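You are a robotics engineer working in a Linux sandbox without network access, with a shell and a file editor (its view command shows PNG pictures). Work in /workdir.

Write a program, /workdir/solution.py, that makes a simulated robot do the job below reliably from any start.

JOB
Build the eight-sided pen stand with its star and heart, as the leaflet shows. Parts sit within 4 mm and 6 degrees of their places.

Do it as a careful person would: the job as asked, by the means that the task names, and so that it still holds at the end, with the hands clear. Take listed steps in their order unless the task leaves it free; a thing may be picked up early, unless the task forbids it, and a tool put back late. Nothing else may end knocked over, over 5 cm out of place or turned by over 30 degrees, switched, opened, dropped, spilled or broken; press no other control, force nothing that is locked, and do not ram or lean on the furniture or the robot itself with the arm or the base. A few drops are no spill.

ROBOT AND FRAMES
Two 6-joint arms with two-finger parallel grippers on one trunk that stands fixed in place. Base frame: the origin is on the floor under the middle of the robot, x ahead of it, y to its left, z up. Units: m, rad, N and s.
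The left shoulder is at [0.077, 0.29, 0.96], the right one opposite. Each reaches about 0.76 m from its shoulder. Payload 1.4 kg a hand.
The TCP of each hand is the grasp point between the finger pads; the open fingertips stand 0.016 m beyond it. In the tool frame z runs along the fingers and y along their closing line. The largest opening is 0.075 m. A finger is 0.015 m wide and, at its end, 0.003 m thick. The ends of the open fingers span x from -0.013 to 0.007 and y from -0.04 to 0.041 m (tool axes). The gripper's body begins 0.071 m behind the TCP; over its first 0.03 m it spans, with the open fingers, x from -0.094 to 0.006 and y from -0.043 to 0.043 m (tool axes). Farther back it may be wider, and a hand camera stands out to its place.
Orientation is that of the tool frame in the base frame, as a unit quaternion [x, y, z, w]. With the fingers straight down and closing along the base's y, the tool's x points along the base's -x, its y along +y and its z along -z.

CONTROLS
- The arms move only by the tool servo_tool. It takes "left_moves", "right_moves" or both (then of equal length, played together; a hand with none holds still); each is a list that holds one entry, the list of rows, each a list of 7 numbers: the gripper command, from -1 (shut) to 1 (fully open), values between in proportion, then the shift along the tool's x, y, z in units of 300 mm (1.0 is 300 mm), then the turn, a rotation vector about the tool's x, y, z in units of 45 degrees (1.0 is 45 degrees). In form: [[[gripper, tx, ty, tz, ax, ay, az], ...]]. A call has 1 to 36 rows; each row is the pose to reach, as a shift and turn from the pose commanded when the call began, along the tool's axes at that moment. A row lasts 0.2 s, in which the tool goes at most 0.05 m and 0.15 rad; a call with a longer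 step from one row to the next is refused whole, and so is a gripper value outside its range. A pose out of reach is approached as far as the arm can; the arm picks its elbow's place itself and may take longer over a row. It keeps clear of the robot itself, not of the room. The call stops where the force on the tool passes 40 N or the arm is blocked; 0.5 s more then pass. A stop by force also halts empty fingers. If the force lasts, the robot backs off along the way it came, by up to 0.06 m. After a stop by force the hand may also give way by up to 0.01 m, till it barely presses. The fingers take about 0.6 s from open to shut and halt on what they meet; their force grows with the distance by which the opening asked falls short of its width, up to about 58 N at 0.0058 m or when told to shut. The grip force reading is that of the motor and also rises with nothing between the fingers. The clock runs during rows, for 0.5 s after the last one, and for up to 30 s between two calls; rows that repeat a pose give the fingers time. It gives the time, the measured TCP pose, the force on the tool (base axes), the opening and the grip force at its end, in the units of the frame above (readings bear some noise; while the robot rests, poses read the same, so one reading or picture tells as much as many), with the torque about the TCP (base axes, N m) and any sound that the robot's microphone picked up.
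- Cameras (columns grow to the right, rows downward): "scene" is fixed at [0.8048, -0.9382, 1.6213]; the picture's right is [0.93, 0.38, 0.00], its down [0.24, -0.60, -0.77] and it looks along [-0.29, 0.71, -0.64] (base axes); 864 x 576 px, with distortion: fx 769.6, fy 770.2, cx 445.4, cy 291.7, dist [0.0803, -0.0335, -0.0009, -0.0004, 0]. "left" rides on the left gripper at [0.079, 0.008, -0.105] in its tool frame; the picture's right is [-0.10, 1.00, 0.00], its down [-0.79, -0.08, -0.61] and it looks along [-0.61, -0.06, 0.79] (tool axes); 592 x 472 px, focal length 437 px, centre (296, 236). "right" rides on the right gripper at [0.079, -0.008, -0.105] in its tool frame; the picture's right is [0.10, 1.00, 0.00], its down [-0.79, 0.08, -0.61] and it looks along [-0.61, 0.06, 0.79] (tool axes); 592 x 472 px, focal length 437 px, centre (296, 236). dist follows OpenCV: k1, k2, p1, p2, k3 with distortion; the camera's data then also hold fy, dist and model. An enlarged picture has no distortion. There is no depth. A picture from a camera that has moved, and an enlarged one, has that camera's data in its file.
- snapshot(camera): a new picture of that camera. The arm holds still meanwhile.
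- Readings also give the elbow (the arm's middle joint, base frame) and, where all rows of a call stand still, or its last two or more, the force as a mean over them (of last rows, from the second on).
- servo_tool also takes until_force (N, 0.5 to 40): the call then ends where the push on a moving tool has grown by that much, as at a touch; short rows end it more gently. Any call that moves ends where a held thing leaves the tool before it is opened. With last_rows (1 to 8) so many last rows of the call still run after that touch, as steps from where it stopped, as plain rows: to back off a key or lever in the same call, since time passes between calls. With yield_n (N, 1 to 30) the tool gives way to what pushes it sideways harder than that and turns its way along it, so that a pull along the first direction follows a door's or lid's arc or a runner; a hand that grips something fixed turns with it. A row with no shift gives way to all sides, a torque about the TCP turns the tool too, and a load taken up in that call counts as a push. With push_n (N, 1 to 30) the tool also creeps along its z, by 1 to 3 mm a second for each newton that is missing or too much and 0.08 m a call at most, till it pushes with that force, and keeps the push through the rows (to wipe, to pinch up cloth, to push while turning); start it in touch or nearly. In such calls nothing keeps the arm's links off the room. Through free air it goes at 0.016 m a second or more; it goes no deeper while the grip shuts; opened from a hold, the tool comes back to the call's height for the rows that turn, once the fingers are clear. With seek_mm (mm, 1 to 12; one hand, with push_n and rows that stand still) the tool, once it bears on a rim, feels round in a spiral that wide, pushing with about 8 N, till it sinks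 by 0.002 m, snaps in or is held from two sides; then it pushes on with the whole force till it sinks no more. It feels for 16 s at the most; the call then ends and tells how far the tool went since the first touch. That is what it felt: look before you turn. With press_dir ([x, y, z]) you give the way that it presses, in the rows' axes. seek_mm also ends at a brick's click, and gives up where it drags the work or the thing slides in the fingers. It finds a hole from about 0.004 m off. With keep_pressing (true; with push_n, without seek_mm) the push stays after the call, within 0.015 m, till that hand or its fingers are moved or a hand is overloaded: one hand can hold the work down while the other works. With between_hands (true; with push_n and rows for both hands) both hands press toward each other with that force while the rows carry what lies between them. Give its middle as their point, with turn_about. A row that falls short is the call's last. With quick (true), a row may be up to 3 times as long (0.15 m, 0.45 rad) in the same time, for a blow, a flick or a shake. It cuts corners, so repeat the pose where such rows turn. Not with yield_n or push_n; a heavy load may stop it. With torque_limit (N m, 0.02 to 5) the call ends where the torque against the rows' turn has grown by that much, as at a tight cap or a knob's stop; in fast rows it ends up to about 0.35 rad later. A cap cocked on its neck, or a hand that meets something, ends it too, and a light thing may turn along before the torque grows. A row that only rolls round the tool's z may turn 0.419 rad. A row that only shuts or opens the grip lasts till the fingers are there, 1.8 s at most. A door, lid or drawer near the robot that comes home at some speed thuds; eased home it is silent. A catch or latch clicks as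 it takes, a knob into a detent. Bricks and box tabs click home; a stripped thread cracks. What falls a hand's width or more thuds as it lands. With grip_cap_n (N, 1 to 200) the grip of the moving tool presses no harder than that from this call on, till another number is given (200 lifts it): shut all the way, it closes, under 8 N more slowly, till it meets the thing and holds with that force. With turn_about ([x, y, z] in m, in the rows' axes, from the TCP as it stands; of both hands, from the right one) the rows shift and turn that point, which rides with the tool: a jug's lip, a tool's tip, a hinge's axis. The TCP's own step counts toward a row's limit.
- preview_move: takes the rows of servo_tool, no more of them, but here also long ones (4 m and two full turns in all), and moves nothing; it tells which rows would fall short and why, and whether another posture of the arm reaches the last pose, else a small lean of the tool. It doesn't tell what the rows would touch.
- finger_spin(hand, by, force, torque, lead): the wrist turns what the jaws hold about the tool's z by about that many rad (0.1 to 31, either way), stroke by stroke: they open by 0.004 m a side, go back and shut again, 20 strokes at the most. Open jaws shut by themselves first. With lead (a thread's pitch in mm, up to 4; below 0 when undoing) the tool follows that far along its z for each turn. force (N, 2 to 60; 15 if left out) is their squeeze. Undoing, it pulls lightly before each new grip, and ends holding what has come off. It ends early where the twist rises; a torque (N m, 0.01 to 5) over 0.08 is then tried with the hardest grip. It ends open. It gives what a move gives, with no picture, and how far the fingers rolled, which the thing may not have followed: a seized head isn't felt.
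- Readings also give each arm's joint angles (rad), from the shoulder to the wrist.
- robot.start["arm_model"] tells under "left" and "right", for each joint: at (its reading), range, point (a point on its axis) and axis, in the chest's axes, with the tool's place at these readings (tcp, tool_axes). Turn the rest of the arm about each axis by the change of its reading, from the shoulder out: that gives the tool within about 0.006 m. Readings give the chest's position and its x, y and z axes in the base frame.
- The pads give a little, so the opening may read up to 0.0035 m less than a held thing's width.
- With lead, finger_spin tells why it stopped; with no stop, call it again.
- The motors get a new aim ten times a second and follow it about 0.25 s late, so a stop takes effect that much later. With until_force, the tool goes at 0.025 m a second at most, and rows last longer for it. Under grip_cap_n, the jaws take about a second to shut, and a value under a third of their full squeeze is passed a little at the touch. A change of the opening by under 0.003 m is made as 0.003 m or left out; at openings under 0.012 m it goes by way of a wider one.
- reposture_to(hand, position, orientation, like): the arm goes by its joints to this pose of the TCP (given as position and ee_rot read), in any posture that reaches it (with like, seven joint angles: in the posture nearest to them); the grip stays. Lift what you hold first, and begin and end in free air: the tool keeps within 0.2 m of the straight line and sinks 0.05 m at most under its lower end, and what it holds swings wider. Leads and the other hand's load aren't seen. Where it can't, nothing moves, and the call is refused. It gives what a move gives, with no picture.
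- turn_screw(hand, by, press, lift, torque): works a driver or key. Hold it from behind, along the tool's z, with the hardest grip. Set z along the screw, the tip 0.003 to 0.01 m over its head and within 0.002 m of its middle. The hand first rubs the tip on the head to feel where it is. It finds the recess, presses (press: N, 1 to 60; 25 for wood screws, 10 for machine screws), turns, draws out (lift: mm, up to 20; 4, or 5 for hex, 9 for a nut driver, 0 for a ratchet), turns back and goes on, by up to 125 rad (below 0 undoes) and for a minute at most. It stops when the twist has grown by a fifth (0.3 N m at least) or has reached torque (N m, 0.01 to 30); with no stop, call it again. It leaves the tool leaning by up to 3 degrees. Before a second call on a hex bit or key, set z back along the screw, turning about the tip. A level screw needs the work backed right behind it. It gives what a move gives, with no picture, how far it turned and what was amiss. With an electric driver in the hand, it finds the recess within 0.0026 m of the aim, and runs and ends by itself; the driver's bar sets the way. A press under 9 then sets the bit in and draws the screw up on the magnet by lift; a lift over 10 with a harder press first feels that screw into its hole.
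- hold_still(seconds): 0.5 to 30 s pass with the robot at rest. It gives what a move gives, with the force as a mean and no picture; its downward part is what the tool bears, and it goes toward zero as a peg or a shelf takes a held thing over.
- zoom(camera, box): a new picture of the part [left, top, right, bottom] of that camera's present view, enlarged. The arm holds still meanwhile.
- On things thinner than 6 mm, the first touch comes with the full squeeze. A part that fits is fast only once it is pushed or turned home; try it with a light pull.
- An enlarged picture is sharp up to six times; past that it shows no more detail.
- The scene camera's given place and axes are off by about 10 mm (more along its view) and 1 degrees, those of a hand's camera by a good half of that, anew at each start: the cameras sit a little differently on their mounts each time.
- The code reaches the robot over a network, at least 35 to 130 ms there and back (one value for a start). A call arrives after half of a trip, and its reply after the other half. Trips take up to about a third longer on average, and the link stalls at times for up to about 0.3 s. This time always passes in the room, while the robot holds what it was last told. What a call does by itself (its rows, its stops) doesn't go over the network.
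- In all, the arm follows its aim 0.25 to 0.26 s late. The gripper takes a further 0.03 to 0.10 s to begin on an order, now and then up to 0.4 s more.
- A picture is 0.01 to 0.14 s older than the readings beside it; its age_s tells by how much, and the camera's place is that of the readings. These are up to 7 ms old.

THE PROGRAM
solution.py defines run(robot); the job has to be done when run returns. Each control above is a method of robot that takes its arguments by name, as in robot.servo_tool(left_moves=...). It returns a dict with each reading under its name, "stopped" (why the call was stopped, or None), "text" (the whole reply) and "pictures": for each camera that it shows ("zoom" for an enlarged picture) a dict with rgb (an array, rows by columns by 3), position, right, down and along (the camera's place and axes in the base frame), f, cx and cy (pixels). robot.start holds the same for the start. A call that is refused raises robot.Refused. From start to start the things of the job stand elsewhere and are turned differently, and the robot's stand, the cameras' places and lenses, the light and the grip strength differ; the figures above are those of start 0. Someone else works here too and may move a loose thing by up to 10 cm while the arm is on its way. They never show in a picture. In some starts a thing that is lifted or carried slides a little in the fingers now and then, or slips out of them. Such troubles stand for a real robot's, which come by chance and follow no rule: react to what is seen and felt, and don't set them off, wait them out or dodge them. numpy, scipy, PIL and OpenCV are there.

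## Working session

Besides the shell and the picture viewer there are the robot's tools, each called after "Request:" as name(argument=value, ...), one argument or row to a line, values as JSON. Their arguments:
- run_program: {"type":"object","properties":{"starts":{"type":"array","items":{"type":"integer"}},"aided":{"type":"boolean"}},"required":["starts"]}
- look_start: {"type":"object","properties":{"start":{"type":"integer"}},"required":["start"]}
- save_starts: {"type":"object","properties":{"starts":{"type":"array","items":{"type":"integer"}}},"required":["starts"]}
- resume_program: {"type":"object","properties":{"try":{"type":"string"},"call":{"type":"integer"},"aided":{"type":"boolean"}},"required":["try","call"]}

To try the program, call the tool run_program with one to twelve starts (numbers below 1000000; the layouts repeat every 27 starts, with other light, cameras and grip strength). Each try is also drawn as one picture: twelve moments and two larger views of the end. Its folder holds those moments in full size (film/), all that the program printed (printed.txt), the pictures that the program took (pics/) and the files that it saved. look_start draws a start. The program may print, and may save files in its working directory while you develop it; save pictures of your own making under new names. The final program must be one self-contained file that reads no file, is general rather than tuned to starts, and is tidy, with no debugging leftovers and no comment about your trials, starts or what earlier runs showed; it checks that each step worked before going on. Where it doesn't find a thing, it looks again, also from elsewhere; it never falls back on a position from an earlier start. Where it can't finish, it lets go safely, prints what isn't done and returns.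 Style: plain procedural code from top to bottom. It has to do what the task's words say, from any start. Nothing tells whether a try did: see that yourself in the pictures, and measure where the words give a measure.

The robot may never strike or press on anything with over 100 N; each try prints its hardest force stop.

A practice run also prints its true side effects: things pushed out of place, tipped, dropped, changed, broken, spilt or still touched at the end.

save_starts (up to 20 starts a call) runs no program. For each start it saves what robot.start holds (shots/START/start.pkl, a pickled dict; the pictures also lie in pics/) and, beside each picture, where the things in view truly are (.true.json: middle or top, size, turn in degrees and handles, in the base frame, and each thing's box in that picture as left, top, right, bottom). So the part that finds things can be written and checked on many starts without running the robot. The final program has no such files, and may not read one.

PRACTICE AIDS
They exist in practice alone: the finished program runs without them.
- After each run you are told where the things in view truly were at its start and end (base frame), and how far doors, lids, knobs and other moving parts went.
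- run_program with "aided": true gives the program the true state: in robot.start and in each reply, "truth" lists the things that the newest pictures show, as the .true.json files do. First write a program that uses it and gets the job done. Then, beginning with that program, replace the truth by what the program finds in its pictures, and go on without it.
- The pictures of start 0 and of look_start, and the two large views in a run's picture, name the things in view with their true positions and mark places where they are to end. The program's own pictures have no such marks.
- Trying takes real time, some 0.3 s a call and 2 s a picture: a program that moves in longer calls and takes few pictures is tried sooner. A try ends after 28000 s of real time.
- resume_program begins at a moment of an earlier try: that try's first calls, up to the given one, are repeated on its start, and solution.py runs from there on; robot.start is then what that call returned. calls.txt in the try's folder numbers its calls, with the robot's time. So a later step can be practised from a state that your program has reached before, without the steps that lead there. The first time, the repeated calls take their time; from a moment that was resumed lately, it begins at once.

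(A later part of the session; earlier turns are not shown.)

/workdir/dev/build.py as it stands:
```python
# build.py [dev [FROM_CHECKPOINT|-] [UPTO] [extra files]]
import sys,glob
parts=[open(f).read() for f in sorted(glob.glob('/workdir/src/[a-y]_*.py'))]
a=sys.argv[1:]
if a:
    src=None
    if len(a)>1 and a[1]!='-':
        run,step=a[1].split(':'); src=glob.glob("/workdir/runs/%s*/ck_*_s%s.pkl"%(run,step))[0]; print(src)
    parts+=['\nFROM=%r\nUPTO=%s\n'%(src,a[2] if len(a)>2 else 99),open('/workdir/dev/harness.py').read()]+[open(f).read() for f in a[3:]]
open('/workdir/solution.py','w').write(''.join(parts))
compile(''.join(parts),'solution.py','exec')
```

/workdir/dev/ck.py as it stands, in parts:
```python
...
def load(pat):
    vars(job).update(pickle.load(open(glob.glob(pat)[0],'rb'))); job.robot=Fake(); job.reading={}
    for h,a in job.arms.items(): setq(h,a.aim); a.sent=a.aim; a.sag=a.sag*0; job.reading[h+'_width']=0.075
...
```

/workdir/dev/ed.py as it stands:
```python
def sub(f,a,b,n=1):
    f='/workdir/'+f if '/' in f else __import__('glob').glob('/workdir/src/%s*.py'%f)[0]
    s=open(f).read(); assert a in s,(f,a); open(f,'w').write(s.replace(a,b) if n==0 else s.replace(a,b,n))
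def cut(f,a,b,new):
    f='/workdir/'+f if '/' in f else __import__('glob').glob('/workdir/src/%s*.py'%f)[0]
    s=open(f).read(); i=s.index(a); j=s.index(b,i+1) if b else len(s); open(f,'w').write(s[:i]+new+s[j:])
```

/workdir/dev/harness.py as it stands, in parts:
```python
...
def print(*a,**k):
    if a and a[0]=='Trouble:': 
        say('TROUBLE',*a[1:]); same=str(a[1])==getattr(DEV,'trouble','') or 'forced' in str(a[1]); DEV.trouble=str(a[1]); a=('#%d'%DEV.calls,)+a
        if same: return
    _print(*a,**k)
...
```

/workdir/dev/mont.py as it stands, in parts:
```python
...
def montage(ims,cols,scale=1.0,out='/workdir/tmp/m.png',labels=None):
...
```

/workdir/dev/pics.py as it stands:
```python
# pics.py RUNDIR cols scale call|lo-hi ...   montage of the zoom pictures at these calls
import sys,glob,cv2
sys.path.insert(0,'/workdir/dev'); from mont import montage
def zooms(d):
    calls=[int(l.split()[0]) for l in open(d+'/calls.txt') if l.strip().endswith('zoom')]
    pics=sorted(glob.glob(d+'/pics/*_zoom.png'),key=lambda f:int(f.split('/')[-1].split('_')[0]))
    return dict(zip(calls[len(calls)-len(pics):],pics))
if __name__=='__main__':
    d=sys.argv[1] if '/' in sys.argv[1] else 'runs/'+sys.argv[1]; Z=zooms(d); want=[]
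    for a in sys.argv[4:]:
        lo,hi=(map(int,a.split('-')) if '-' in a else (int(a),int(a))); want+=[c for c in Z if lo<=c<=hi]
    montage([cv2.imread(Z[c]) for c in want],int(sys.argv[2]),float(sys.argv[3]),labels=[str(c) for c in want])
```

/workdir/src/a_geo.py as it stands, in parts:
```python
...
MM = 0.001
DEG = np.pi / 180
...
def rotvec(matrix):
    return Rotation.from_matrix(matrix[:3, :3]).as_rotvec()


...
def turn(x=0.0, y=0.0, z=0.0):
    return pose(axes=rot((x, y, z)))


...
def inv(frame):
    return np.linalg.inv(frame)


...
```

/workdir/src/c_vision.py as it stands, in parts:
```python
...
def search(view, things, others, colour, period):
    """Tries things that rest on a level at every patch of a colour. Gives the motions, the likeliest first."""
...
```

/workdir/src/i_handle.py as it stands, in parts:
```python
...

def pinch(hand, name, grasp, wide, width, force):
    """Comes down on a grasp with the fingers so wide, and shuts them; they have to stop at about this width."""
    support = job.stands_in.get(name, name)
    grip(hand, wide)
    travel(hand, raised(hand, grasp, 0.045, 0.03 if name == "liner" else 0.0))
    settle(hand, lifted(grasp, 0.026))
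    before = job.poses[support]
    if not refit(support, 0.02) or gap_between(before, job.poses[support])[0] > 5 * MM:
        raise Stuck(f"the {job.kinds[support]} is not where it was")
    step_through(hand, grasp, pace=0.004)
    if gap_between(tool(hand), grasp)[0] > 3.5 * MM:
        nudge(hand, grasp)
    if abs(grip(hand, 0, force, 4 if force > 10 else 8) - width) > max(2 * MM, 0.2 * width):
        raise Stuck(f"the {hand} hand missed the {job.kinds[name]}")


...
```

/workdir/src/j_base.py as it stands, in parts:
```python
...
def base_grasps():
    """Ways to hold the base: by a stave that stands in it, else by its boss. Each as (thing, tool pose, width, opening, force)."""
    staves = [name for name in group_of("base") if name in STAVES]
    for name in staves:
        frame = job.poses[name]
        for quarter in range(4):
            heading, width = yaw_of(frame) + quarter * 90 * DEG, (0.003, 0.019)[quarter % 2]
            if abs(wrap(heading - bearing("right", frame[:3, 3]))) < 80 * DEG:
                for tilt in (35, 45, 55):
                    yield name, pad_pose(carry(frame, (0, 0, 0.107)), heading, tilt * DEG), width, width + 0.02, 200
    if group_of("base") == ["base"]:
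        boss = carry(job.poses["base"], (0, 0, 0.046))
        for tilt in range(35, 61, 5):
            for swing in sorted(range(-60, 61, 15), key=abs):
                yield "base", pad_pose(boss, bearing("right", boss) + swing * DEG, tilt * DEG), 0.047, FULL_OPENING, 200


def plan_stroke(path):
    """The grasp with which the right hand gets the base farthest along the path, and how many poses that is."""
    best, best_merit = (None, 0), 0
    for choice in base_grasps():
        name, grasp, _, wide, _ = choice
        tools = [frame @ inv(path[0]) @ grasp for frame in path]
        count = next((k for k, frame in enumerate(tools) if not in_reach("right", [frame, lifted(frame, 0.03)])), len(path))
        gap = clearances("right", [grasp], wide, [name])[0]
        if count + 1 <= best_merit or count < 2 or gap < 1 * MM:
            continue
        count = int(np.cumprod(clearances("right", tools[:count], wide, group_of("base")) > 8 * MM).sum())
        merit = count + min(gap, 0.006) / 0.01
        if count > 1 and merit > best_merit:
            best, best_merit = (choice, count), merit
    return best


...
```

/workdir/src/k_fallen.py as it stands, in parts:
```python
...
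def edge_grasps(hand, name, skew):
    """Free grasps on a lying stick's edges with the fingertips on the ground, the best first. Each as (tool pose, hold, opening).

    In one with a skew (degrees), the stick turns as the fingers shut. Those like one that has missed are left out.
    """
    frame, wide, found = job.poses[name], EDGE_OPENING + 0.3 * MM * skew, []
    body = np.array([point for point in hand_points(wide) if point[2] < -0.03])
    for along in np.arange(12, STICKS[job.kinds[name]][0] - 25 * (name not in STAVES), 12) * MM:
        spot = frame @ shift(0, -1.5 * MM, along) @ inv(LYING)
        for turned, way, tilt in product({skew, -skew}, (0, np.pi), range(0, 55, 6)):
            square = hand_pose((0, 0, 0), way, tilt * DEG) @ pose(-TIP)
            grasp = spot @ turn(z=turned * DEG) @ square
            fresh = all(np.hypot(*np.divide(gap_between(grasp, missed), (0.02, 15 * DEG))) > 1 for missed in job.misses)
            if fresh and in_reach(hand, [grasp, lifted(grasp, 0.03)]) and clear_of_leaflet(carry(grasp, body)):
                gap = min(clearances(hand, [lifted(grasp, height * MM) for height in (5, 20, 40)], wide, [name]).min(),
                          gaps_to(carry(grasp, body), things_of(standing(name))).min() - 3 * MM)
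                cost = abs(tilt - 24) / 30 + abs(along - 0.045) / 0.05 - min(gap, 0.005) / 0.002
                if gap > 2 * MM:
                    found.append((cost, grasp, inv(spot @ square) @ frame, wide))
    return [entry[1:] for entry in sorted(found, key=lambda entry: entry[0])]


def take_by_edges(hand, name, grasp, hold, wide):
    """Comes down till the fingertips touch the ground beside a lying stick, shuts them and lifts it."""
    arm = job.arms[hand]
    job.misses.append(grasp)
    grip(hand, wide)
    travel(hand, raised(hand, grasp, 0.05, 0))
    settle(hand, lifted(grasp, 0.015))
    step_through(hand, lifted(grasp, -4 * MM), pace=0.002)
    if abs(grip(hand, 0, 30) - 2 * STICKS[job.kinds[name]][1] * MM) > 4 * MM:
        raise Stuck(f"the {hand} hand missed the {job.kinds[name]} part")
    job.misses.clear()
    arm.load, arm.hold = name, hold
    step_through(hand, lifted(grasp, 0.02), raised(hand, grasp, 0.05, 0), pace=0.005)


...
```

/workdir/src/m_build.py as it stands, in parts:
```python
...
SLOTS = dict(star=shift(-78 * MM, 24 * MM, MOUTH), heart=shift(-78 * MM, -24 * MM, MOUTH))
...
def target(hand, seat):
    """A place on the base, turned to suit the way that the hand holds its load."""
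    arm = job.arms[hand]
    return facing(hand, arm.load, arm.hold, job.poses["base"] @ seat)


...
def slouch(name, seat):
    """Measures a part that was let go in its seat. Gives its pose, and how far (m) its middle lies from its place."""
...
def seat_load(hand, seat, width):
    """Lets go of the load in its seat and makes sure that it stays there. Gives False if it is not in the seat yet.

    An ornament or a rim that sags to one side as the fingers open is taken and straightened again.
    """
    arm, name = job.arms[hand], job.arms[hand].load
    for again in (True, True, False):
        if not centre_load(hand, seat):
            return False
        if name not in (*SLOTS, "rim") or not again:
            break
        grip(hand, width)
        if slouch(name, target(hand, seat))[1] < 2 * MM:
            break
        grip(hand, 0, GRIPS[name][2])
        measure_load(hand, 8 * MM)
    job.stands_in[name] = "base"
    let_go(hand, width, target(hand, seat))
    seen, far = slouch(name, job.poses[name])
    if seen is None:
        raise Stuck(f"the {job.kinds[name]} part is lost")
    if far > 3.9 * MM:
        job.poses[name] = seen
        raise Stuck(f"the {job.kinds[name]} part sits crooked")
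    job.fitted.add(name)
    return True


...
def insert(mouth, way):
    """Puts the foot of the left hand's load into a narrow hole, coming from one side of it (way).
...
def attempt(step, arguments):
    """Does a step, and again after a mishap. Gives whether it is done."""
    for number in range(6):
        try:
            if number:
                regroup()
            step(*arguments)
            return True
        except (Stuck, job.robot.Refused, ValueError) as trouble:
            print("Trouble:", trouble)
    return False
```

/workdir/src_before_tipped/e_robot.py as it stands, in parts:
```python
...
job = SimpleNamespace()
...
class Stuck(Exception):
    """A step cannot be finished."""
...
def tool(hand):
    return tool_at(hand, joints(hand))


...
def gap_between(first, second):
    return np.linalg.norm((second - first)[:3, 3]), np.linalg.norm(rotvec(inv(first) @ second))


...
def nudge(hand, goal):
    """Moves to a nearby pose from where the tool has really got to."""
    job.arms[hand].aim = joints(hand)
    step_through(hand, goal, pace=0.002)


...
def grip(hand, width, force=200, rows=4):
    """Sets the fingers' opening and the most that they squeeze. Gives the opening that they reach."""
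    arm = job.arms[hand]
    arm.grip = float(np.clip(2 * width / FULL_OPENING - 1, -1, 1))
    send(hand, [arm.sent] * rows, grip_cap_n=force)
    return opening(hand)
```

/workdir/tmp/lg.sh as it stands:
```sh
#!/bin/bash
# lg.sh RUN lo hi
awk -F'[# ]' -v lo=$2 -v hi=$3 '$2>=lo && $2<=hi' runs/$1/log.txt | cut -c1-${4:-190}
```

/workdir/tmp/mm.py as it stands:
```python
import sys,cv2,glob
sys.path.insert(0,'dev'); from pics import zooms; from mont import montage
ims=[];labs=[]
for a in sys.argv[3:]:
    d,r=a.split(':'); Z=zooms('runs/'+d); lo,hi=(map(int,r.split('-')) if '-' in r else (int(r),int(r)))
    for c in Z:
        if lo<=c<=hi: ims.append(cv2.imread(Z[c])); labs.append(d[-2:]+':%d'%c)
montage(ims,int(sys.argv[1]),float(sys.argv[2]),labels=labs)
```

Request:
run_program(
  starts=[22,23],
  aided=true,
)

```text
start 22: the program ran to its end; ended at 1023 s after 615 calls; force stops 0; side effects: none; picture: runs/048_start22/film.png
truly, at the start (base frame, m): pen stand base middle [0.627, -0.002, 0.76], turned -147.0 degrees; card liner middle [0.7, -0.202, 0.776], turned 149.0 degrees; eight-sided rim middle [0.492, -0.115, 0.749], turned 84.0 degrees; card star middle [0.501, 0.127, 0.814], turned -43.0 degrees; card heart middle [0.544, 0.085, 0.784], turned -43.0 degrees; plain stave middle [0.374, -0.013, 0.803], turned -43.0 degrees; green stave middle [0.406, 0.021, 0.803], turned -43.0 degrees; plain stave middle [0.445, -0.016, 0.803], turned -43.0 degrees; green stave middle [0.414, -0.05, 0.803], turned -43.0 degrees; plain stave middle [0.477, 0.017, 0.803], turned -43.0 degrees; green stave middle [0.437, 0.054, 0.803], turned -43.0 degrees; plain stave middle [0.469, 0.088, 0.803], turned -43.0 degrees; green stave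 middle [0.508, 0.051, 0.803], turned -43.0 degrees; stave holder middle [0.455, 0.034, 0.75], turned -43.0 degrees
truly, at the end (base frame, m): pen stand base middle [0.551, -0.073, 0.76], turned 13.0 degrees; card liner middle [0.576, -0.066, 0.806], turned 25.0 degrees; eight-sided rim middle [0.577, -0.067, 0.866], turned 58.0 degrees; card star middle [0.495, -0.058, 0.822], turned 13.0 degrees; card heart middle [0.506, -0.108, 0.792], turned 12.0 degrees; plain stave middle [0.606, -0.06, 0.811], turned -77.0 degrees; green stave middle [0.593, -0.041, 0.811], turned -32.0 degrees; plain stave middle [0.583, -0.096, 0.811], turned -167.0 degrees; green stave middle [0.602, -0.083, 0.811], turned -122.0 degrees; plain stave middle [0.57, -0.036, 0.811], turned -167.0 degrees; green stave middle [0.561, -0.093, 0.811], turned -31.0 degrees; plain stave middle [0.547, -0.074, 0.811], turned -77.0 degrees; green stave middle [0.55, -0.05, 0.811], turned -122.0 degrees; stave holder middle [0.454, 0.035, 0.75], turned -43.0 degrees
#615 FINAL 12 parts; off: ['cast r82 a161 z14 t3']
#615 end 981s

start 23: the program ran to its end; ended at 825 s after 503 calls; force stops 0; side effects: none; picture: runs/048_start23/film.png
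truly, at the start (base frame, m): pen stand base middle [0.585, -0.047, 0.76], turned -54.0 degrees; card liner middle [0.721, -0.135, 0.776], turned -68.0 degrees; eight-sided rim middle [0.593, -0.244, 0.749], turned -57.0 degrees; card star middle [0.474, 0.157, 0.814], turned -46.0 degrees; card heart middle [0.515, 0.113, 0.784], turned -46.0 degrees; plain stave middle [0.341, 0.023, 0.803], turned -46.0 degrees; green stave middle [0.374, 0.055, 0.803], turned -46.0 degrees; plain stave middle [0.412, 0.017, 0.803], turned -46.0 degrees; green stave middle [0.379, -0.016, 0.803], turned -46.0 degrees; plain stave middle [0.445, 0.049, 0.803], turned -46.0 degrees; green stave middle [0.407, 0.087, 0.803], turned -46.0 degrees; plain stave middle [0.44, 0.12, 0.803], turned -46.0 degrees; green stave middle [0.478, 0.081, 0.803], turned -46.0 degrees; stave holder middle [0.424, 0.066, 0.75], turned -46.0 degrees; pen stand leaflet middle [0.712, 0.108, 0.873], turned -45.0 degrees
truly, at the end (base frame, m): pen stand base middle [0.477, -0.073, 0.76], turned 8.0 degrees; card liner middle [0.502, -0.07, 0.806], turned -93.0 degrees; eight-sided rim middle [0.503, -0.069, 0.866], turned -38.0 degrees; card star middle [0.422, -0.06, 0.822], turned 8.0 degrees; card heart middle [0.429, -0.105, 0.792], turned 7.0 degrees; plain stave middle [0.507, -0.101, 0.811], turned -171.0 degrees; green stave middle [0.52, -0.045, 0.811], turned -36.0 degrees; plain stave middle [0.532, -0.065, 0.811], turned -81.0 degrees; green stave middle [0.528, -0.089, 0.811], turned -127.0 degrees; plain stave middle [0.472, -0.074, 0.811], turned -83.0 degrees; green stave middle [0.484, -0.095, 0.811], turned -36.0 degrees; plain stave middle [0.498, -0.039, 0.811], turned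 -172.0 degrees; green stave middle [0.478, -0.052, 0.811], turned -127.0 degrees; stave holder middle [0.422, 0.068, 0.75], turned -46.0 degrees; pen stand leaflet middle [0.712, 0.108, 0.873], turned -45.0 degrees
#503 FINAL 12 parts; off: ['cast r81 a165 z14 t3']
#503 end 802s
```

```bash
cd /workdir && awk '$2>800 && $2<935 {printf "%s:%s%s ", $1,int($2),($4=="zoom"?"z":"")}' runs/047_start22/calls.txt; echo; ls runs/047_start22/pics | wc -l; ls runs/047_start22
```

```text
486:800 487:808 488:809 489:814 490:815 491:817 492:817z 493:817z 494:818z 495:818z 496:818z 497:818z 498:819 499:819z 500:820z 501:821 502:821z 503:821z 504:823 505:826 506:826z 507:826z 508:831 509:833 510:833z 511:833z 512:835 513:838 514:842 515:843z 516:845 517:846 518:848 519:855 520:856 521:856z 522:856z 523:858 524:860 525:860z 526:860z 527:861 528:861z 529:862z 530:864 531:865 532:868 533:871 534:871z 535:871z 536:873 537:873z 538:873z 539:876 540:876z 541:876z 542:876z 543:876z 544:878 545:878z 546:878z 547:880 548:880z 549:880z 550:882 551:882z 552:882z 553:884 554:884z 555:884z 556:884z 557:884z 558:888 559:890 560:894 561:894z 562:899 563:901 564:901z 565:901z 566:904 567:906 568:906z 569:907z 570:909 571:909z 572:909z 573:912 574:912z 575:912z 576:915 577:917 578:919 579:920 580:922 581:924 582:925 583:929 584:929z 585:929z 586:931 587:931z 588:932z 589:934 590:934z 
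872
calls.txt
film
film.png
pics
printed.txt
solution.py
```

```bash
cd /workdir && python3 dev/pics.py 047_start22 4 0.4 515 521-522 525-526 528-529 534-535 540-543 561 564-565 568-569 574-575 && python3 -c "
import cv2; print(cv2.imread('tmp/m.png').shape)"
```

```text
(1150, 1380, 3)
```

View /workdir/tmp/m.png

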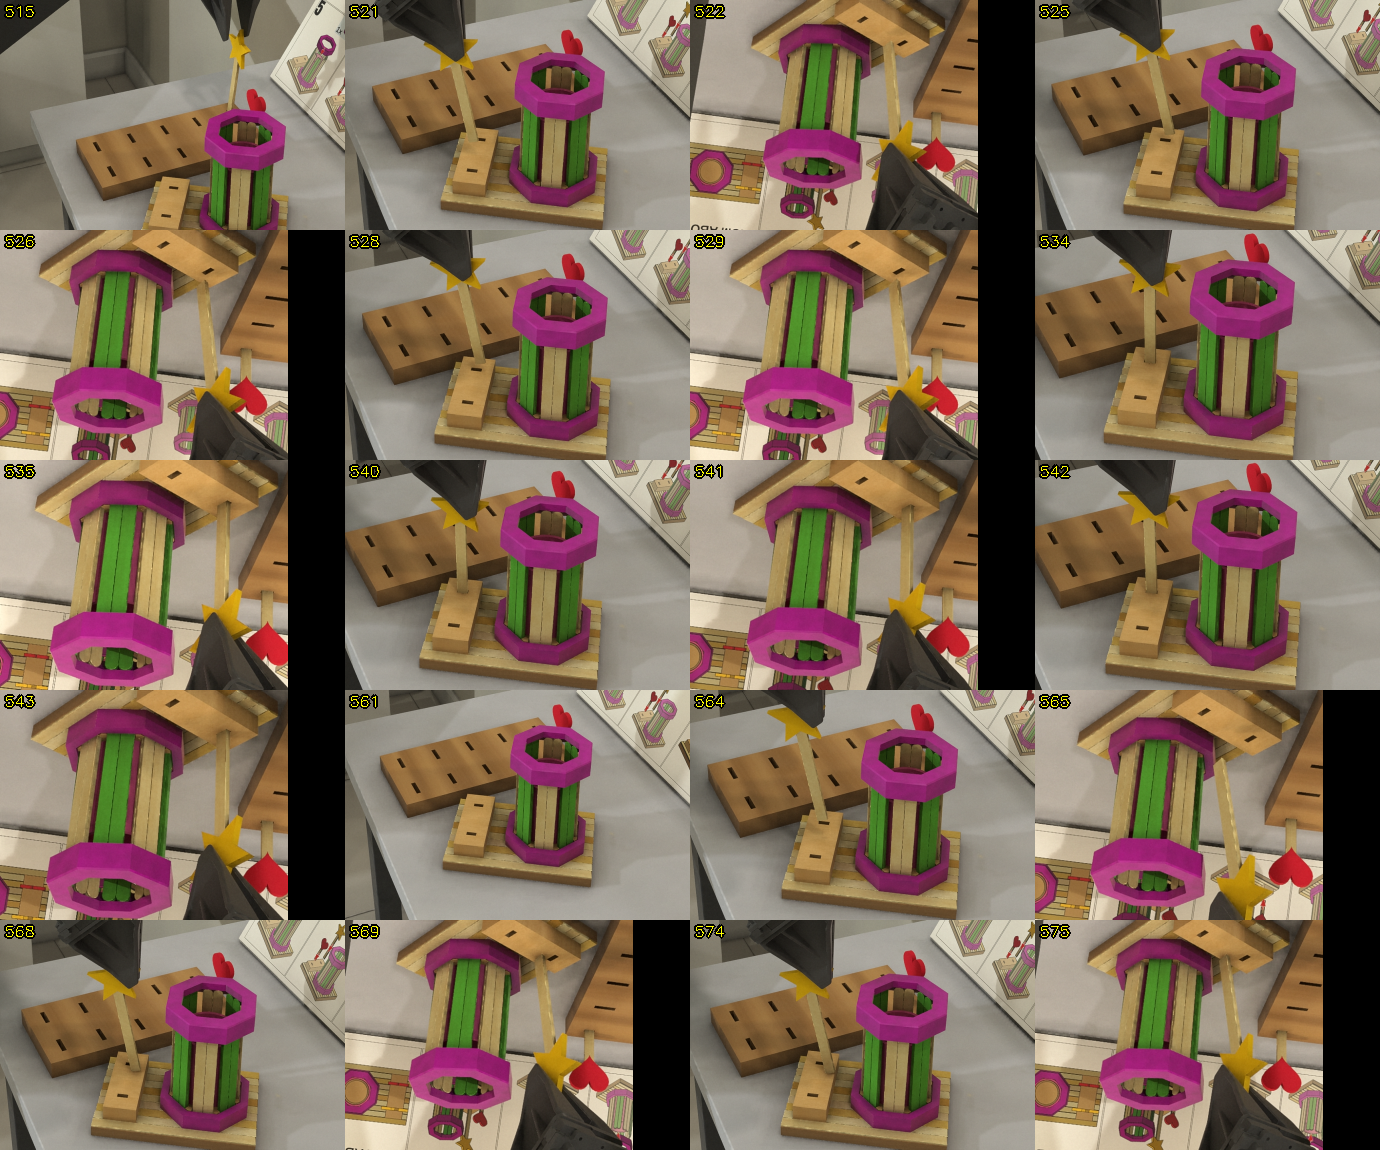

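```bash
cd /workdir && python3 - <<'E'
import sys,cv2
sys.path.insert(0,'dev'); from pics import zooms; from mont import montage
Z=zooms('runs/047_start22'); cs=[537,542,545,548,551,554,556]; ims=[]
for c in cs:
    im=cv2.imread(Z[c]); ims.append(im[:480,120:420])
for c in cs:
    im=cv2.imread(Z[c+1]); ims.append(cv2.resize(im[:,297:592],(300,480)))
montage(ims,7,0.62,labels=[str(c) for c in cs]+[str(c+1) for c in cs])
E
cat runs/047_start22/pics/$(ls runs/047_start22/pics | grep json | tail -1) | head -c 400; grep -h "confirm star\|measure" runs/048_start22/log.txt | awk -F'[# ]' '$2>520 && $2<590' | cut -c1-175 | tail -22
```

```text
{"position": [0.2571, -0.4558, 1.0845], "right": [-0.8655, 0.5002, 0.0287], "down": [0.3311, 0.528, 0.7821], "along": [0.3761, 0.6863, -0.6225], "f": 1462.0, "cx": 367.9, "cy": 10.2, "age_s": 0.085}#529   measure  [98.2 91.  96. ] change (-7.2 -1.1 -4.7 | -0.4 -0.0 -0.1) err [ 0.3 -0.2 -1.5] at (-3.4 -21.5 13.0 | 2.0 -9.8 -0.2)
#533   measure  [97.4 93.3 93.8] change (1.3 -1.6 1.2 | -0.0 -0.1 -0.0) err [ 0.3 -0.2 -0.9] at (3.9 0.3 8.7 | 1.9 -10.1 0.2)
#539   measure  [96.2 93.4 91.9] change (0.0 1.2 -0.1 | 0.0 -0.0 -0.0) err [ 0.2 -0.3 -1.6] at (0.4 -1.4 -12.2 | -0.3 -0.2 -0.1)
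#542   measure  [96.5 93.8 94.1] change (-0.1 -0.1 0.7 | -0.0 0.1 -0.0) err [-0.2 -0.  -0.7] at (-0.5 -0.9 -16.3 | -0.2 0.2 -0.2)
#545   confirm star [95.9 93.3 90.8] (-0.3 -0.5 0.4 | -0.2 3.7 0.1) err [-0.1 -0.7 -1.2]
#548   measure  [96.4 92.5 92.8] change (-0.3 -0.4 1.7 | 0.0 4.0 -0.0) err [ 0.3 -0.4 -1.5] at (-0.6 -1.1 -14.9 | -0.1 4.2 -0.0)
#550   measure  [96.5 94.2 94.1] change (-0.2 0.0 0.1 | -0.0 0.2 0.0) err [ 0.4 -0.3 -0.4] at (-0.8 -1.1 -14.8 | -0.1 4.3 -0.0)
#553   measure  [97.4 93.5 91.2] change (2.4 1.7 -1.2 | 0.0 -0.1 0.0) err [-0.3 -0.4 -1.4] at (0.4 -0.7 -16.0 | -0.3 0.4 -0.3)
#556   confirm star [96.8 94.4 92.4] (-0.1 0.3 -0.4 | 0.5 -3.8 0.2) err [-0.4  0.6 -2. ]
#559   measure  [97.5 93.  92.4] change (-0.3 -1.1 -0.1 | -0.5 -4.4 -0.3) err [-0.3 -0.2 -1.6] at (0.7 -0.8 -16.0 | -0.6 -4.1 -0.5)
#561   measure  [97.4 95.1 92.8] change (-0.1 0.0 0.1 | -0.0 0.0 -0.0) err [-0.4 -0.1 -1.5] at (0.6 -0.8 -15.9 | -0.7 -4.1 -0.5)
#564   measure  [95.5 93.4 92.6] change (-2.3 -1.1 0.8 | -0.1 0.0 -0.0) err [ 0.3 -0.6 -1.4] at (-0.3 -1.3 -13.0 | -0.2 -0.3 -0.0)
#567   measure  [95.8 93.8 92.6] change (-0.2 -0.3 0.4 | -0.0 0.1 -0.0) err [ 0.  -1.  -1.1] at (0.3 -0.9 -12.7 | -0.2 -0.1 0.1)
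#570   measure  [94.8 95.2 92.8] change (-0.1 0.7 -0.2 | 0.0 -0.0 -0.0) err [ 0.4 -0.5 -0.6] at (0.4 -1.4 -16.2 | -0.2 -0.0 0.1)
#574   confirm star [97.3 92.3 97.7] (0.0 0.0 -0.3 | -2.6 0.1 -0.4) err [-0.4  0.9 -0.7]
#587   measure  [94.6 89.3 90.5] change (-6.0 -2.7 -3.1 | -0.4 -0.3 0.0) err [ 0.8 -0.   0.1] at (-2.9 -24.1 15.3 | 1.7 -10.4 -0.2)
```

View /workdir/tmp/m.png

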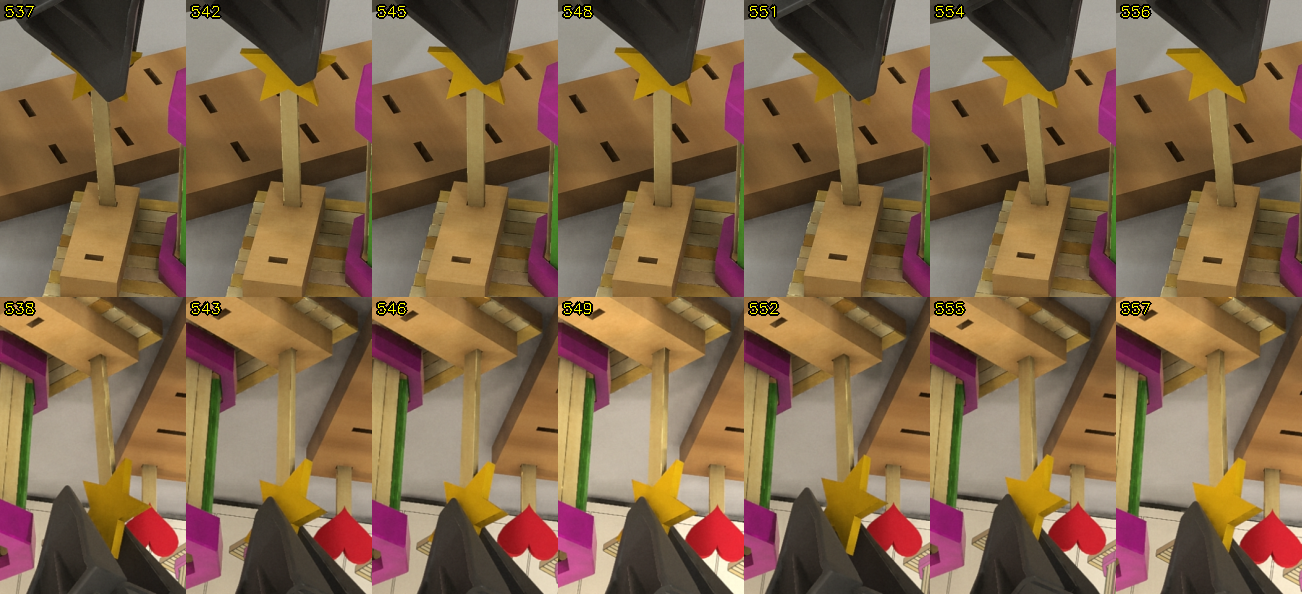

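```bash
cd /workdir && python3 - <<'E'
import re,glob,numpy as np,pickle
rows=[]
for f in sorted(glob.glob('runs/04[038]_*/log.txt')+glob.glob('runs/033_*/log.txt')):
    last=None; L={e['n']:e for e in pickle.load(open(f.replace('log.txt','log.pkl'),'rb'))} if glob.glob(f.replace('log.txt','log.pkl')) else {}
    for l in open(f):
        if ' measure ' in l and 'at (' in l: last=[float(x) for x in re.findall(r'-?[\d.]+',l.split('at (')[1])]; n0=int(l.split()[0][1:])
        elif 'confirm star' in l and last:
            m=re.search(r'\(([^)]*)\)',l)
            if m:
                r=[float(x) for x in re.findall(r'-?[\d.]+',m.group(1))]; e=L.get(n0+1); p=max((k for k in L if k<=n0),default=None)
                rows.append((abs(r[4])>2.5,f[5:17],last,r[3:5],e and L[p]['F'],e and e['F'],e and (e['q']-e['q0'])*1000))
            last=None
np.set_printoptions(precision=1,suppress=True,linewidth=200)
print(len(rows),sum(r[0] for r in rows))
for r in sorted(rows,key=lambda r:-r[0])[:30]: print(int(r[0]),r[1][-3:],r[2][:5],r[3],r[4],r[6])
E
```

```text
72 15
1 44/ [0.4, -1.2, -15.6, -0.1, -0.3] [-0.1, -4.0] [ 1.6 -4.7  4.8] [ 0.  -0.7  3.3 -2.5  0.   0. ]
1 54/ [-1.0, 0.8, -16.4, 0.3, 0.2] [3.1, 3.7] [-4.8  7.1 -1.5] [-3.3 -0.5 -0.2 -0.8 -6.6 -0.7]
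1 136 [-0.7, -0.5, -15.2, 0.0, 0.3] [0.1, 3.8] [-1.5  2.1 -0.2] [ 0.   0.1  0.3 -0.3  0.   0. ]
1 139 [0.7, -1.3, -16.1, -0.6, 0.0] [-2.3, -2.8] [ 0.  -0.6  0. ] [ 0.2 -2.3 -1.1  0.5  0.  -0.4]
1 140 [0.1, -1.2, -15.9, -0.2, 0.1] [-0.5, -3.8] [-0.2 -0.3  0.3] [ 0.2  2.4 -5.8  4.9  1.   4.6]
1 140 [-0.1, -1.1, -16.2, -0.2, 0.2] [-0.3, -4.0] [-2.2  2.5  0.3] [-0.7 -0.4 11.9 -8.   2.7  1.8]
1 142 [-0.5, 1.1, -16.2, 0.2, 0.3] [-0.5, -3.9] [-3.8  4.4  0.6] [-2.4  3.9 -5.3  0.8 -0.5 -0.4]
1 144 [0.2, 1.4, -16.9, 0.4, 0.0] [2.7, 2.6] [-1.8  0.5  1. ] [-0.1  0.4 -0.8  0.3 -0.  -0.1]
1 144 [0.0, -1.1, -15.8, 0.0, -0.1] [-0.9, -3.8] [ 3.5 -3.8  0.6] [-0.1 -0.3  1.  -0.8 -0.1 -0.2]
1 145 [-0.1, 1.0, -16.3, 0.1, -0.1] [1.3, 4.0] [-3.4  4.1 -0.3] [ -0.2   6.3 -10.8  10.4  -0.2   1. ]
1 145 [0.1, -1.0, -15.7, -0.5, 0.4] [-0.2, -3.7] [ 3.5 -3.4  2.4] [ 0.5 -1.8  5.6 -4.5  1.9  2. ]
1 151 [0.4, -1.1, -16.2, -0.2, -0.0] [-0.4, -3.7] [ 3.3 -6.5  0.3] [ 0.3 -0.3  2.2 -1.6  0.1  0.4]
1 154 [-0.4, -0.8, -16.4, 0.1, -0.4] [0.2, -4.0] [ 0.4 -2.7  1.1] [ -3.8  -4.6  13.  -11.9  -4.8  -1.8]
1 22/ [-0.5, -0.9, -16.3, -0.2, 0.2] [-0.2, 3.7] [ 0.8 -2.7  2.8] [ 0.1  1.6 -2.5  2.5  1.4  0.2]
1 22/ [0.4, -0.7, -16.0, -0.3, 0.4] [0.5, -3.8] [ 2.6 -4.3  0. ] [-0.  -1.   2.8 -0.9  0.9 -2.1]
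0 44/ [-0.4, -1.0, -16.4, 0.0, -0.0] [2.2, 0.0] [-5.2  6.1 -1.4] [  0.9   6.  -11.1   8.3   2.5  -0.8]
0 44/ [-0.4, -1.1, -16.5, -0.2, -0.1] [-0.2, -0.6] [ 2.7 -3.4  1.1] [-0.1 -1.4  3.3 -3.1 -1.1  1.8]
0 45/ [-0.4, 0.7, -15.3, 0.1, -0.1] [-0.1, -0.5] [ 1.  -1.  -0.2] [  0.3   8.1 -12.4   8.4   1.3  -0.9]
0 46/ [0.7, -0.2, -15.2, -0.0, 0.1] [-1.2, 0.4] [-2.6  3.2 -0.4] [ 1.7 -2.3  1.7 -0.3 -0.6  1.6]
0 46/ [0.2, -0.8, -16.3, -0.3, -0.0] [-0.8, 0.7] [-0.4  0.1  0.2] [-0.6 -0.2  0.4 -0.5 -0.2 -0.6]
0 46/ [0.2, -0.9, -16.2, -0.3, -0.0] [-2.4, 0.1] [-0.1  0.3  0.8] [ 0.3  0.1 -0.2  0.3  0.1  0.3]
0 54/ [0.1, -1.1, -16.0, -0.6, 0.5] [2.8, -0.4] [ 3.2 -4.   2.1] [ 0.6 -0.3  1.1 -1.2  3.1 -2.1]
0 54/ [0.1, -0.5, -16.1, -0.5, -0.1] [-2.6, 0.2] [-0.1 -1.6  1.3] [ 1.8 -3.1  5.4 -4.7  3.2 -1.7]
0 55/ [-0.6, 0.7, -15.9, 0.0, 0.1] [-1.0, 1.5] [-5.8  4.1 -1.3] [-0.2  1.  -3.7  2.6 -2.8  0.3]
0 56/ [-0.5, 0.8, -15.7, 0.4, 0.0] [-0.7, -0.0] [-3.7  4.1  1. ] [ 0.2 -0.5  1.  -1.8  1.5 -0.4]
0 57/ [-0.7, 1.1, -16.1, 0.2, 0.0] [-0.1, 0.5] [-3.6  3.2 -0.7] [-0.1 -1.7  2.7 -3.7  0.8 -5. ]
0 58/ [0.9, -0.8, -16.2, -0.1, -0.4] [0.1, 0.0] [ 7.5 -6.6  3.4] [-0.3 -2.2  5.7 -3.7 -0.1 -0.4]
0 60/ [-0.3, -0.9, -14.8, -0.3, -0.2] [-0.4, 0.1] [ 2.5 -4.1  1. ] [ 0.5  4.3 -0.5  5.3  2.  -0.1]
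0 63/ [-0.8, 1.0, -16.2, 0.2, 0.2] [-0.1, 0.0] [ 0.8 -2.3  0.2] [-1.1  5.7 -9.7  6.  -3.4 -1.9]
0 66/ [0.1, -0.0, -14.9, -0.2, 0.0] [-2.3, 1.3] [-6.9  7.2 -1.6] [ -0.6  15.2 -23.2  12.5   0.8   0.4]
```

```bash
cd /workdir && cat > tmp/e.py <<'E'
exec(open('dev/ed.py').read())
sub('m_','''    An ornament or a rim that sags to one side as the fingers open is taken and straightened again.
    """
    arm, name = job.arms[hand], job.arms[hand].load
''','''    An ornament or a rim that sags to one side as the fingers open is taken and straightened again.
    The fingers first follow an ornament that leans along them, so that they get the same hold on it as before.
    """
    arm = job.arms[hand]
    name, hold = arm.load, arm.hold
''')
sub('m_','''        if slouch(name, target(hand, seat))[1] < 2 * MM:
            break
''','''        place = target(hand, seat)
        seen, far = slouch(name, place)
        if far < 2 * MM:
            break
        if name in SLOTS and seen is not None and abs(rotvec(inv(place) @ seen)[1]) > 1.5 * DEG:
            leaning = place @ turn(y=rotvec(inv(place) @ seen)[1])
            nudge(hand, leaning @ inv(hold))
            arm.hold = inv(tool(hand)) @ leaning
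''')
E
python3 tmp/e.py; grep -h "SLIDE\|pinch \(base\|stave\).*width 0.0[14]" runs/048_start2[23]/log.txt | cut -c1-120; echo; grep -h "pinch.*width 0.0[12][0-9]" runs/04[03]_*/log.txt | grep stave | awk '{print $(NF-7)}' | sort -n | tr '\n' ' '; echo;  grep -h "pinch base" runs/04[0356]_*/log.txt | grep -o "width [0-9.]*" | cut -c7- | sort -n | awk '{a[NR]=$1} END{print a[1],a[2],a[3],a[int(NR/2)],a[NR-1],a[NR],NR}'; ls runs/047_start23/pics | head -5
```

```text
#61 SLIDE base 16
#67   pinch base  tilt 50 off 45 width 0.0468 (0.8 -3.9 0.0 | 0.7 0.0 -0.4)
#74 SLIDE base 6
#81   pinch base  tilt 35 off 15 width 0.0477 (1.4 0.2 1.2 | 0.1 0.1 0.1)
#177 SLIDE stave 2 21
#184   pinch stave 2  tilt 45 off 33 width 0.0186 (-0.2 0.9 1.0 | 0.0 0.0 -0.4)
#193 SLIDE stave 1 4
#200   pinch stave 1  tilt 55 off -52 width 0.0186 (0.9 -0.2 1.1 | 0.0 0.0 0.1)
#272 SLIDE stave 7 12
#350 SLIDE stave 7 12
#366 SLIDE stave 1 13
#41 SLIDE base 29
#47   pinch base  tilt 35 off -15 width 0.0477 (-1.0 3.4 1.2 | -0.4 -0.5 0.0)
#56 SLIDE base 6
#63   pinch base  tilt 35 off 0 width 0.0477 (0.8 1.0 1.3 | -0.0 -0.2 -0.0)
#164 SLIDE stave 2 23
#234 SLIDE stave 7 11
#240   pinch stave 7  tilt 35 off 17 width 0.0186 (1.1 -1.0 0.2 | 0.1 -0.0 0.1)
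#318 SLIDE stave 4 23

0.0184 0.0184 0.0184 0.0185 0.0185 0.0185 0.0185 0.0185 0.0185 0.0185 0.0185 0.0185 0.0185 0.0186 0.0186 0.0186 0.0186 0.0186 0.0186 0.0186 0.0186 0.0186 0.0186 0.0186 0.0186 0.0187 0.0187 0.0187 0.0187 0.0187 0.0187 0.0187 0.0188 0.0188 0.0188 0.0188 0.0189 0.0189 
0.0464 0.0464 0.0464 0.0472 0.0749 0.075 51
000_left.json
000_left.png
000_right.json
000_right.png
000_scene.json
```

```bash
cd /workdir && for r in 047_start23 047_start22; do python3 - $r <<'E'
import sys
C=[(int(l.split()[0]),float(l.split()[1]),l.split()[3]) for l in open('runs/%s/calls.txt'%sys.argv[1]) if l[0].isdigit()]
out=[]
for i in range(3,len(C)-9):
    if C[i][2]=='zoom' and C[i+1][2]!='zoom' and all(C[i-k][2]!='zoom' for k in(1,2,3)) and 5<C[i-1][1]-C[i-2][1]+1<9:
        j=i+1
        while C[j][2]!='zoom': j+=1
        out.append('%d[%s]'%(C[i][0],' '.join('%.0f'%(C[k][1]-C[k-1][1]) for k in range(i+1,j))))
print(sys.argv[1],' '.join(out[:22]))
E
done
```

```text
047_start23 45[2 1 2 7 2 3 4] 62[2 2 2 2 3 4] 78[2 4 2 3] 106[2 2 2 4 1] 132[2 2 2 4 1] 161[2 6 2 2 6 2] 173[2 6 2 2 6 2] 186[2 6 2 2 6 2] 199[2 2 5] 203[3 2 2 4 2] 214[2 2 2 6 2] 240[2 2 2 6 1] 268[2 2 3] 283[2 2 2 6 1] 319[2 2 2 6 1] 348[2 1 2 5] 353[1 2 3 5 2] 364[2 2 2 5 1] 390[2 2 2 6 1] 426[2 2 2 6] 486[2 2 2 5 2] 527[2 2 2 7 1]
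047_start22 46[2 1 2 2 2 4 2 3 4 2] 65[2 2 4 2 2 5] 79[2 2 2 3 5 2] 94[2 2 2 3 5 2] 109[2 2 2 2 3 5] 124[2 4 2 2] 151[2 2 2 5 1] 176[2 2 2 4 1] 204[2 2 5] 208[2 2 3 6 2] 219[2 2 2 6 1] 260[2 2 2 6 1] 288[2 2 2 3] 304[2 2 2 6 1] 330[2 2 2 6 1] 368[2 2 3] 383[2 2 2 3] 399[2 2 2 6 1] 437[2 2 2 5 1] 475[2 2 3 4] 515[2 2 2 6 1] 712[4 2]
```

```bash
cd /workdir && python3 tmp/mm.py 4 0.4 047_start23:161 047_start23:173 047_start23:186 047_start23:199 047_start22:65 047_start22:79 047_start22:94 047_start22:109; python3 tmp/lg.sh 2>/dev/null; bash tmp/lg.sh 048_start23 160 182 140
```

```text
#160   confirm stave 2 [91.8 88.1 90.9] (-0.1 0.4 0.2 | -0.2 0.1 -0.6) err [ 0.3  0.2 -0.9]
#160 TRUTH cali r1 a171 z30 t0, plst r31 a-0 z14 t0, plst r32 a179 z14 t0
#160 ===== 5 set stave 3 256s
#161   refit base True 0.91 (-0.0 -0.1 0.0 | 0.0 0.0 -0.1)
#164   refit rim True 1.00 (0.0 -0.0 0.0 | 0.0 -0.0 0.0)
#164 SLIDE stave 2 23
#168   refit base True 0.91 (0.0 -0.0 0.0 | 0.0 0.0 0.0)
#171   pinch stave 2  tilt 35 off -73 width 0.003 (-0.8 1.5 0.7 | -0.2 0.0 0.4)
#173   refit base True 0.90 (-1.7 -3.3 -0.0 | 0.0 0.0 -3.9)
#176   slid (-1.7 -3.3 -0.0 | 0.0 0.0 -3.9)
#179   refit base True 0.90 (-0.0 -0.0 -0.0 | 0.0 0.0 0.0)
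#180   refit holder True 0.91 (-0.1 0.1 -0.0 | -0.0 0.0 -0.0)
```

View /workdir/tmp/m.png

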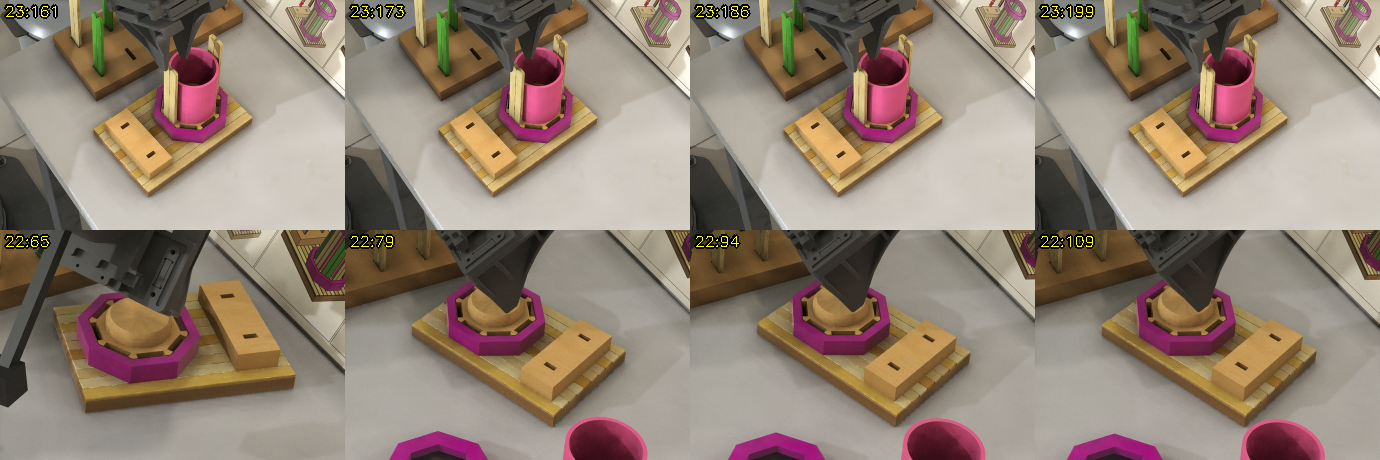

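```bash
cd /workdir && cat > tmp/e.py <<'E'
exec(open('dev/ed.py').read())
sub('i_','''def pinch(''','''def misses_like(grasp):
    """How many grasps like this one have missed since the last one that held."""
    return sum(np.hypot(*np.divide(gap_between(grasp, missed), (0.02, 15 * DEG))) < 1 for missed in job.misses)


def pinch(''')
sub('i_','''    if abs(grip(hand, 0, force, 4 if force > 10 else 8) - width) > max(2 * MM, 0.2 * width):
        raise Stuck(f"the {hand} hand missed the {job.kinds[name]}")
''','''    job.misses.append(grasp)
    if abs(grip(hand, 0, force, 4 if force > 10 else 8) - width) > max(2 * MM, 0.2 * width):
        raise Stuck(f"the {hand} hand missed the {job.kinds[name]} part")
    job.misses.clear()
''')
sub('k_','''            fresh = all(np.hypot(*np.divide(gap_between(grasp, missed), (0.02, 15 * DEG))) > 1 for missed in job.misses)
            if fresh and in_reach''','''            if not misses_like(grasp) and in_reach''')
sub('j_','''        merit = count + min(gap, 0.006) / 0.01
''','''        merit = (count + min(gap, 0.006) / 0.01) / (1 + 2 * misses_like(grasp))
''')
sub('j_','(0, 0, 0.107)','(0, 0, 0.109)')
sub('m_','''    for number in range(6):
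        try:''','''    for number in range(8):
        try:''')
E
python3 tmp/e.py && python3 dev/build.py dev && echo ok
```

```text
ok
```

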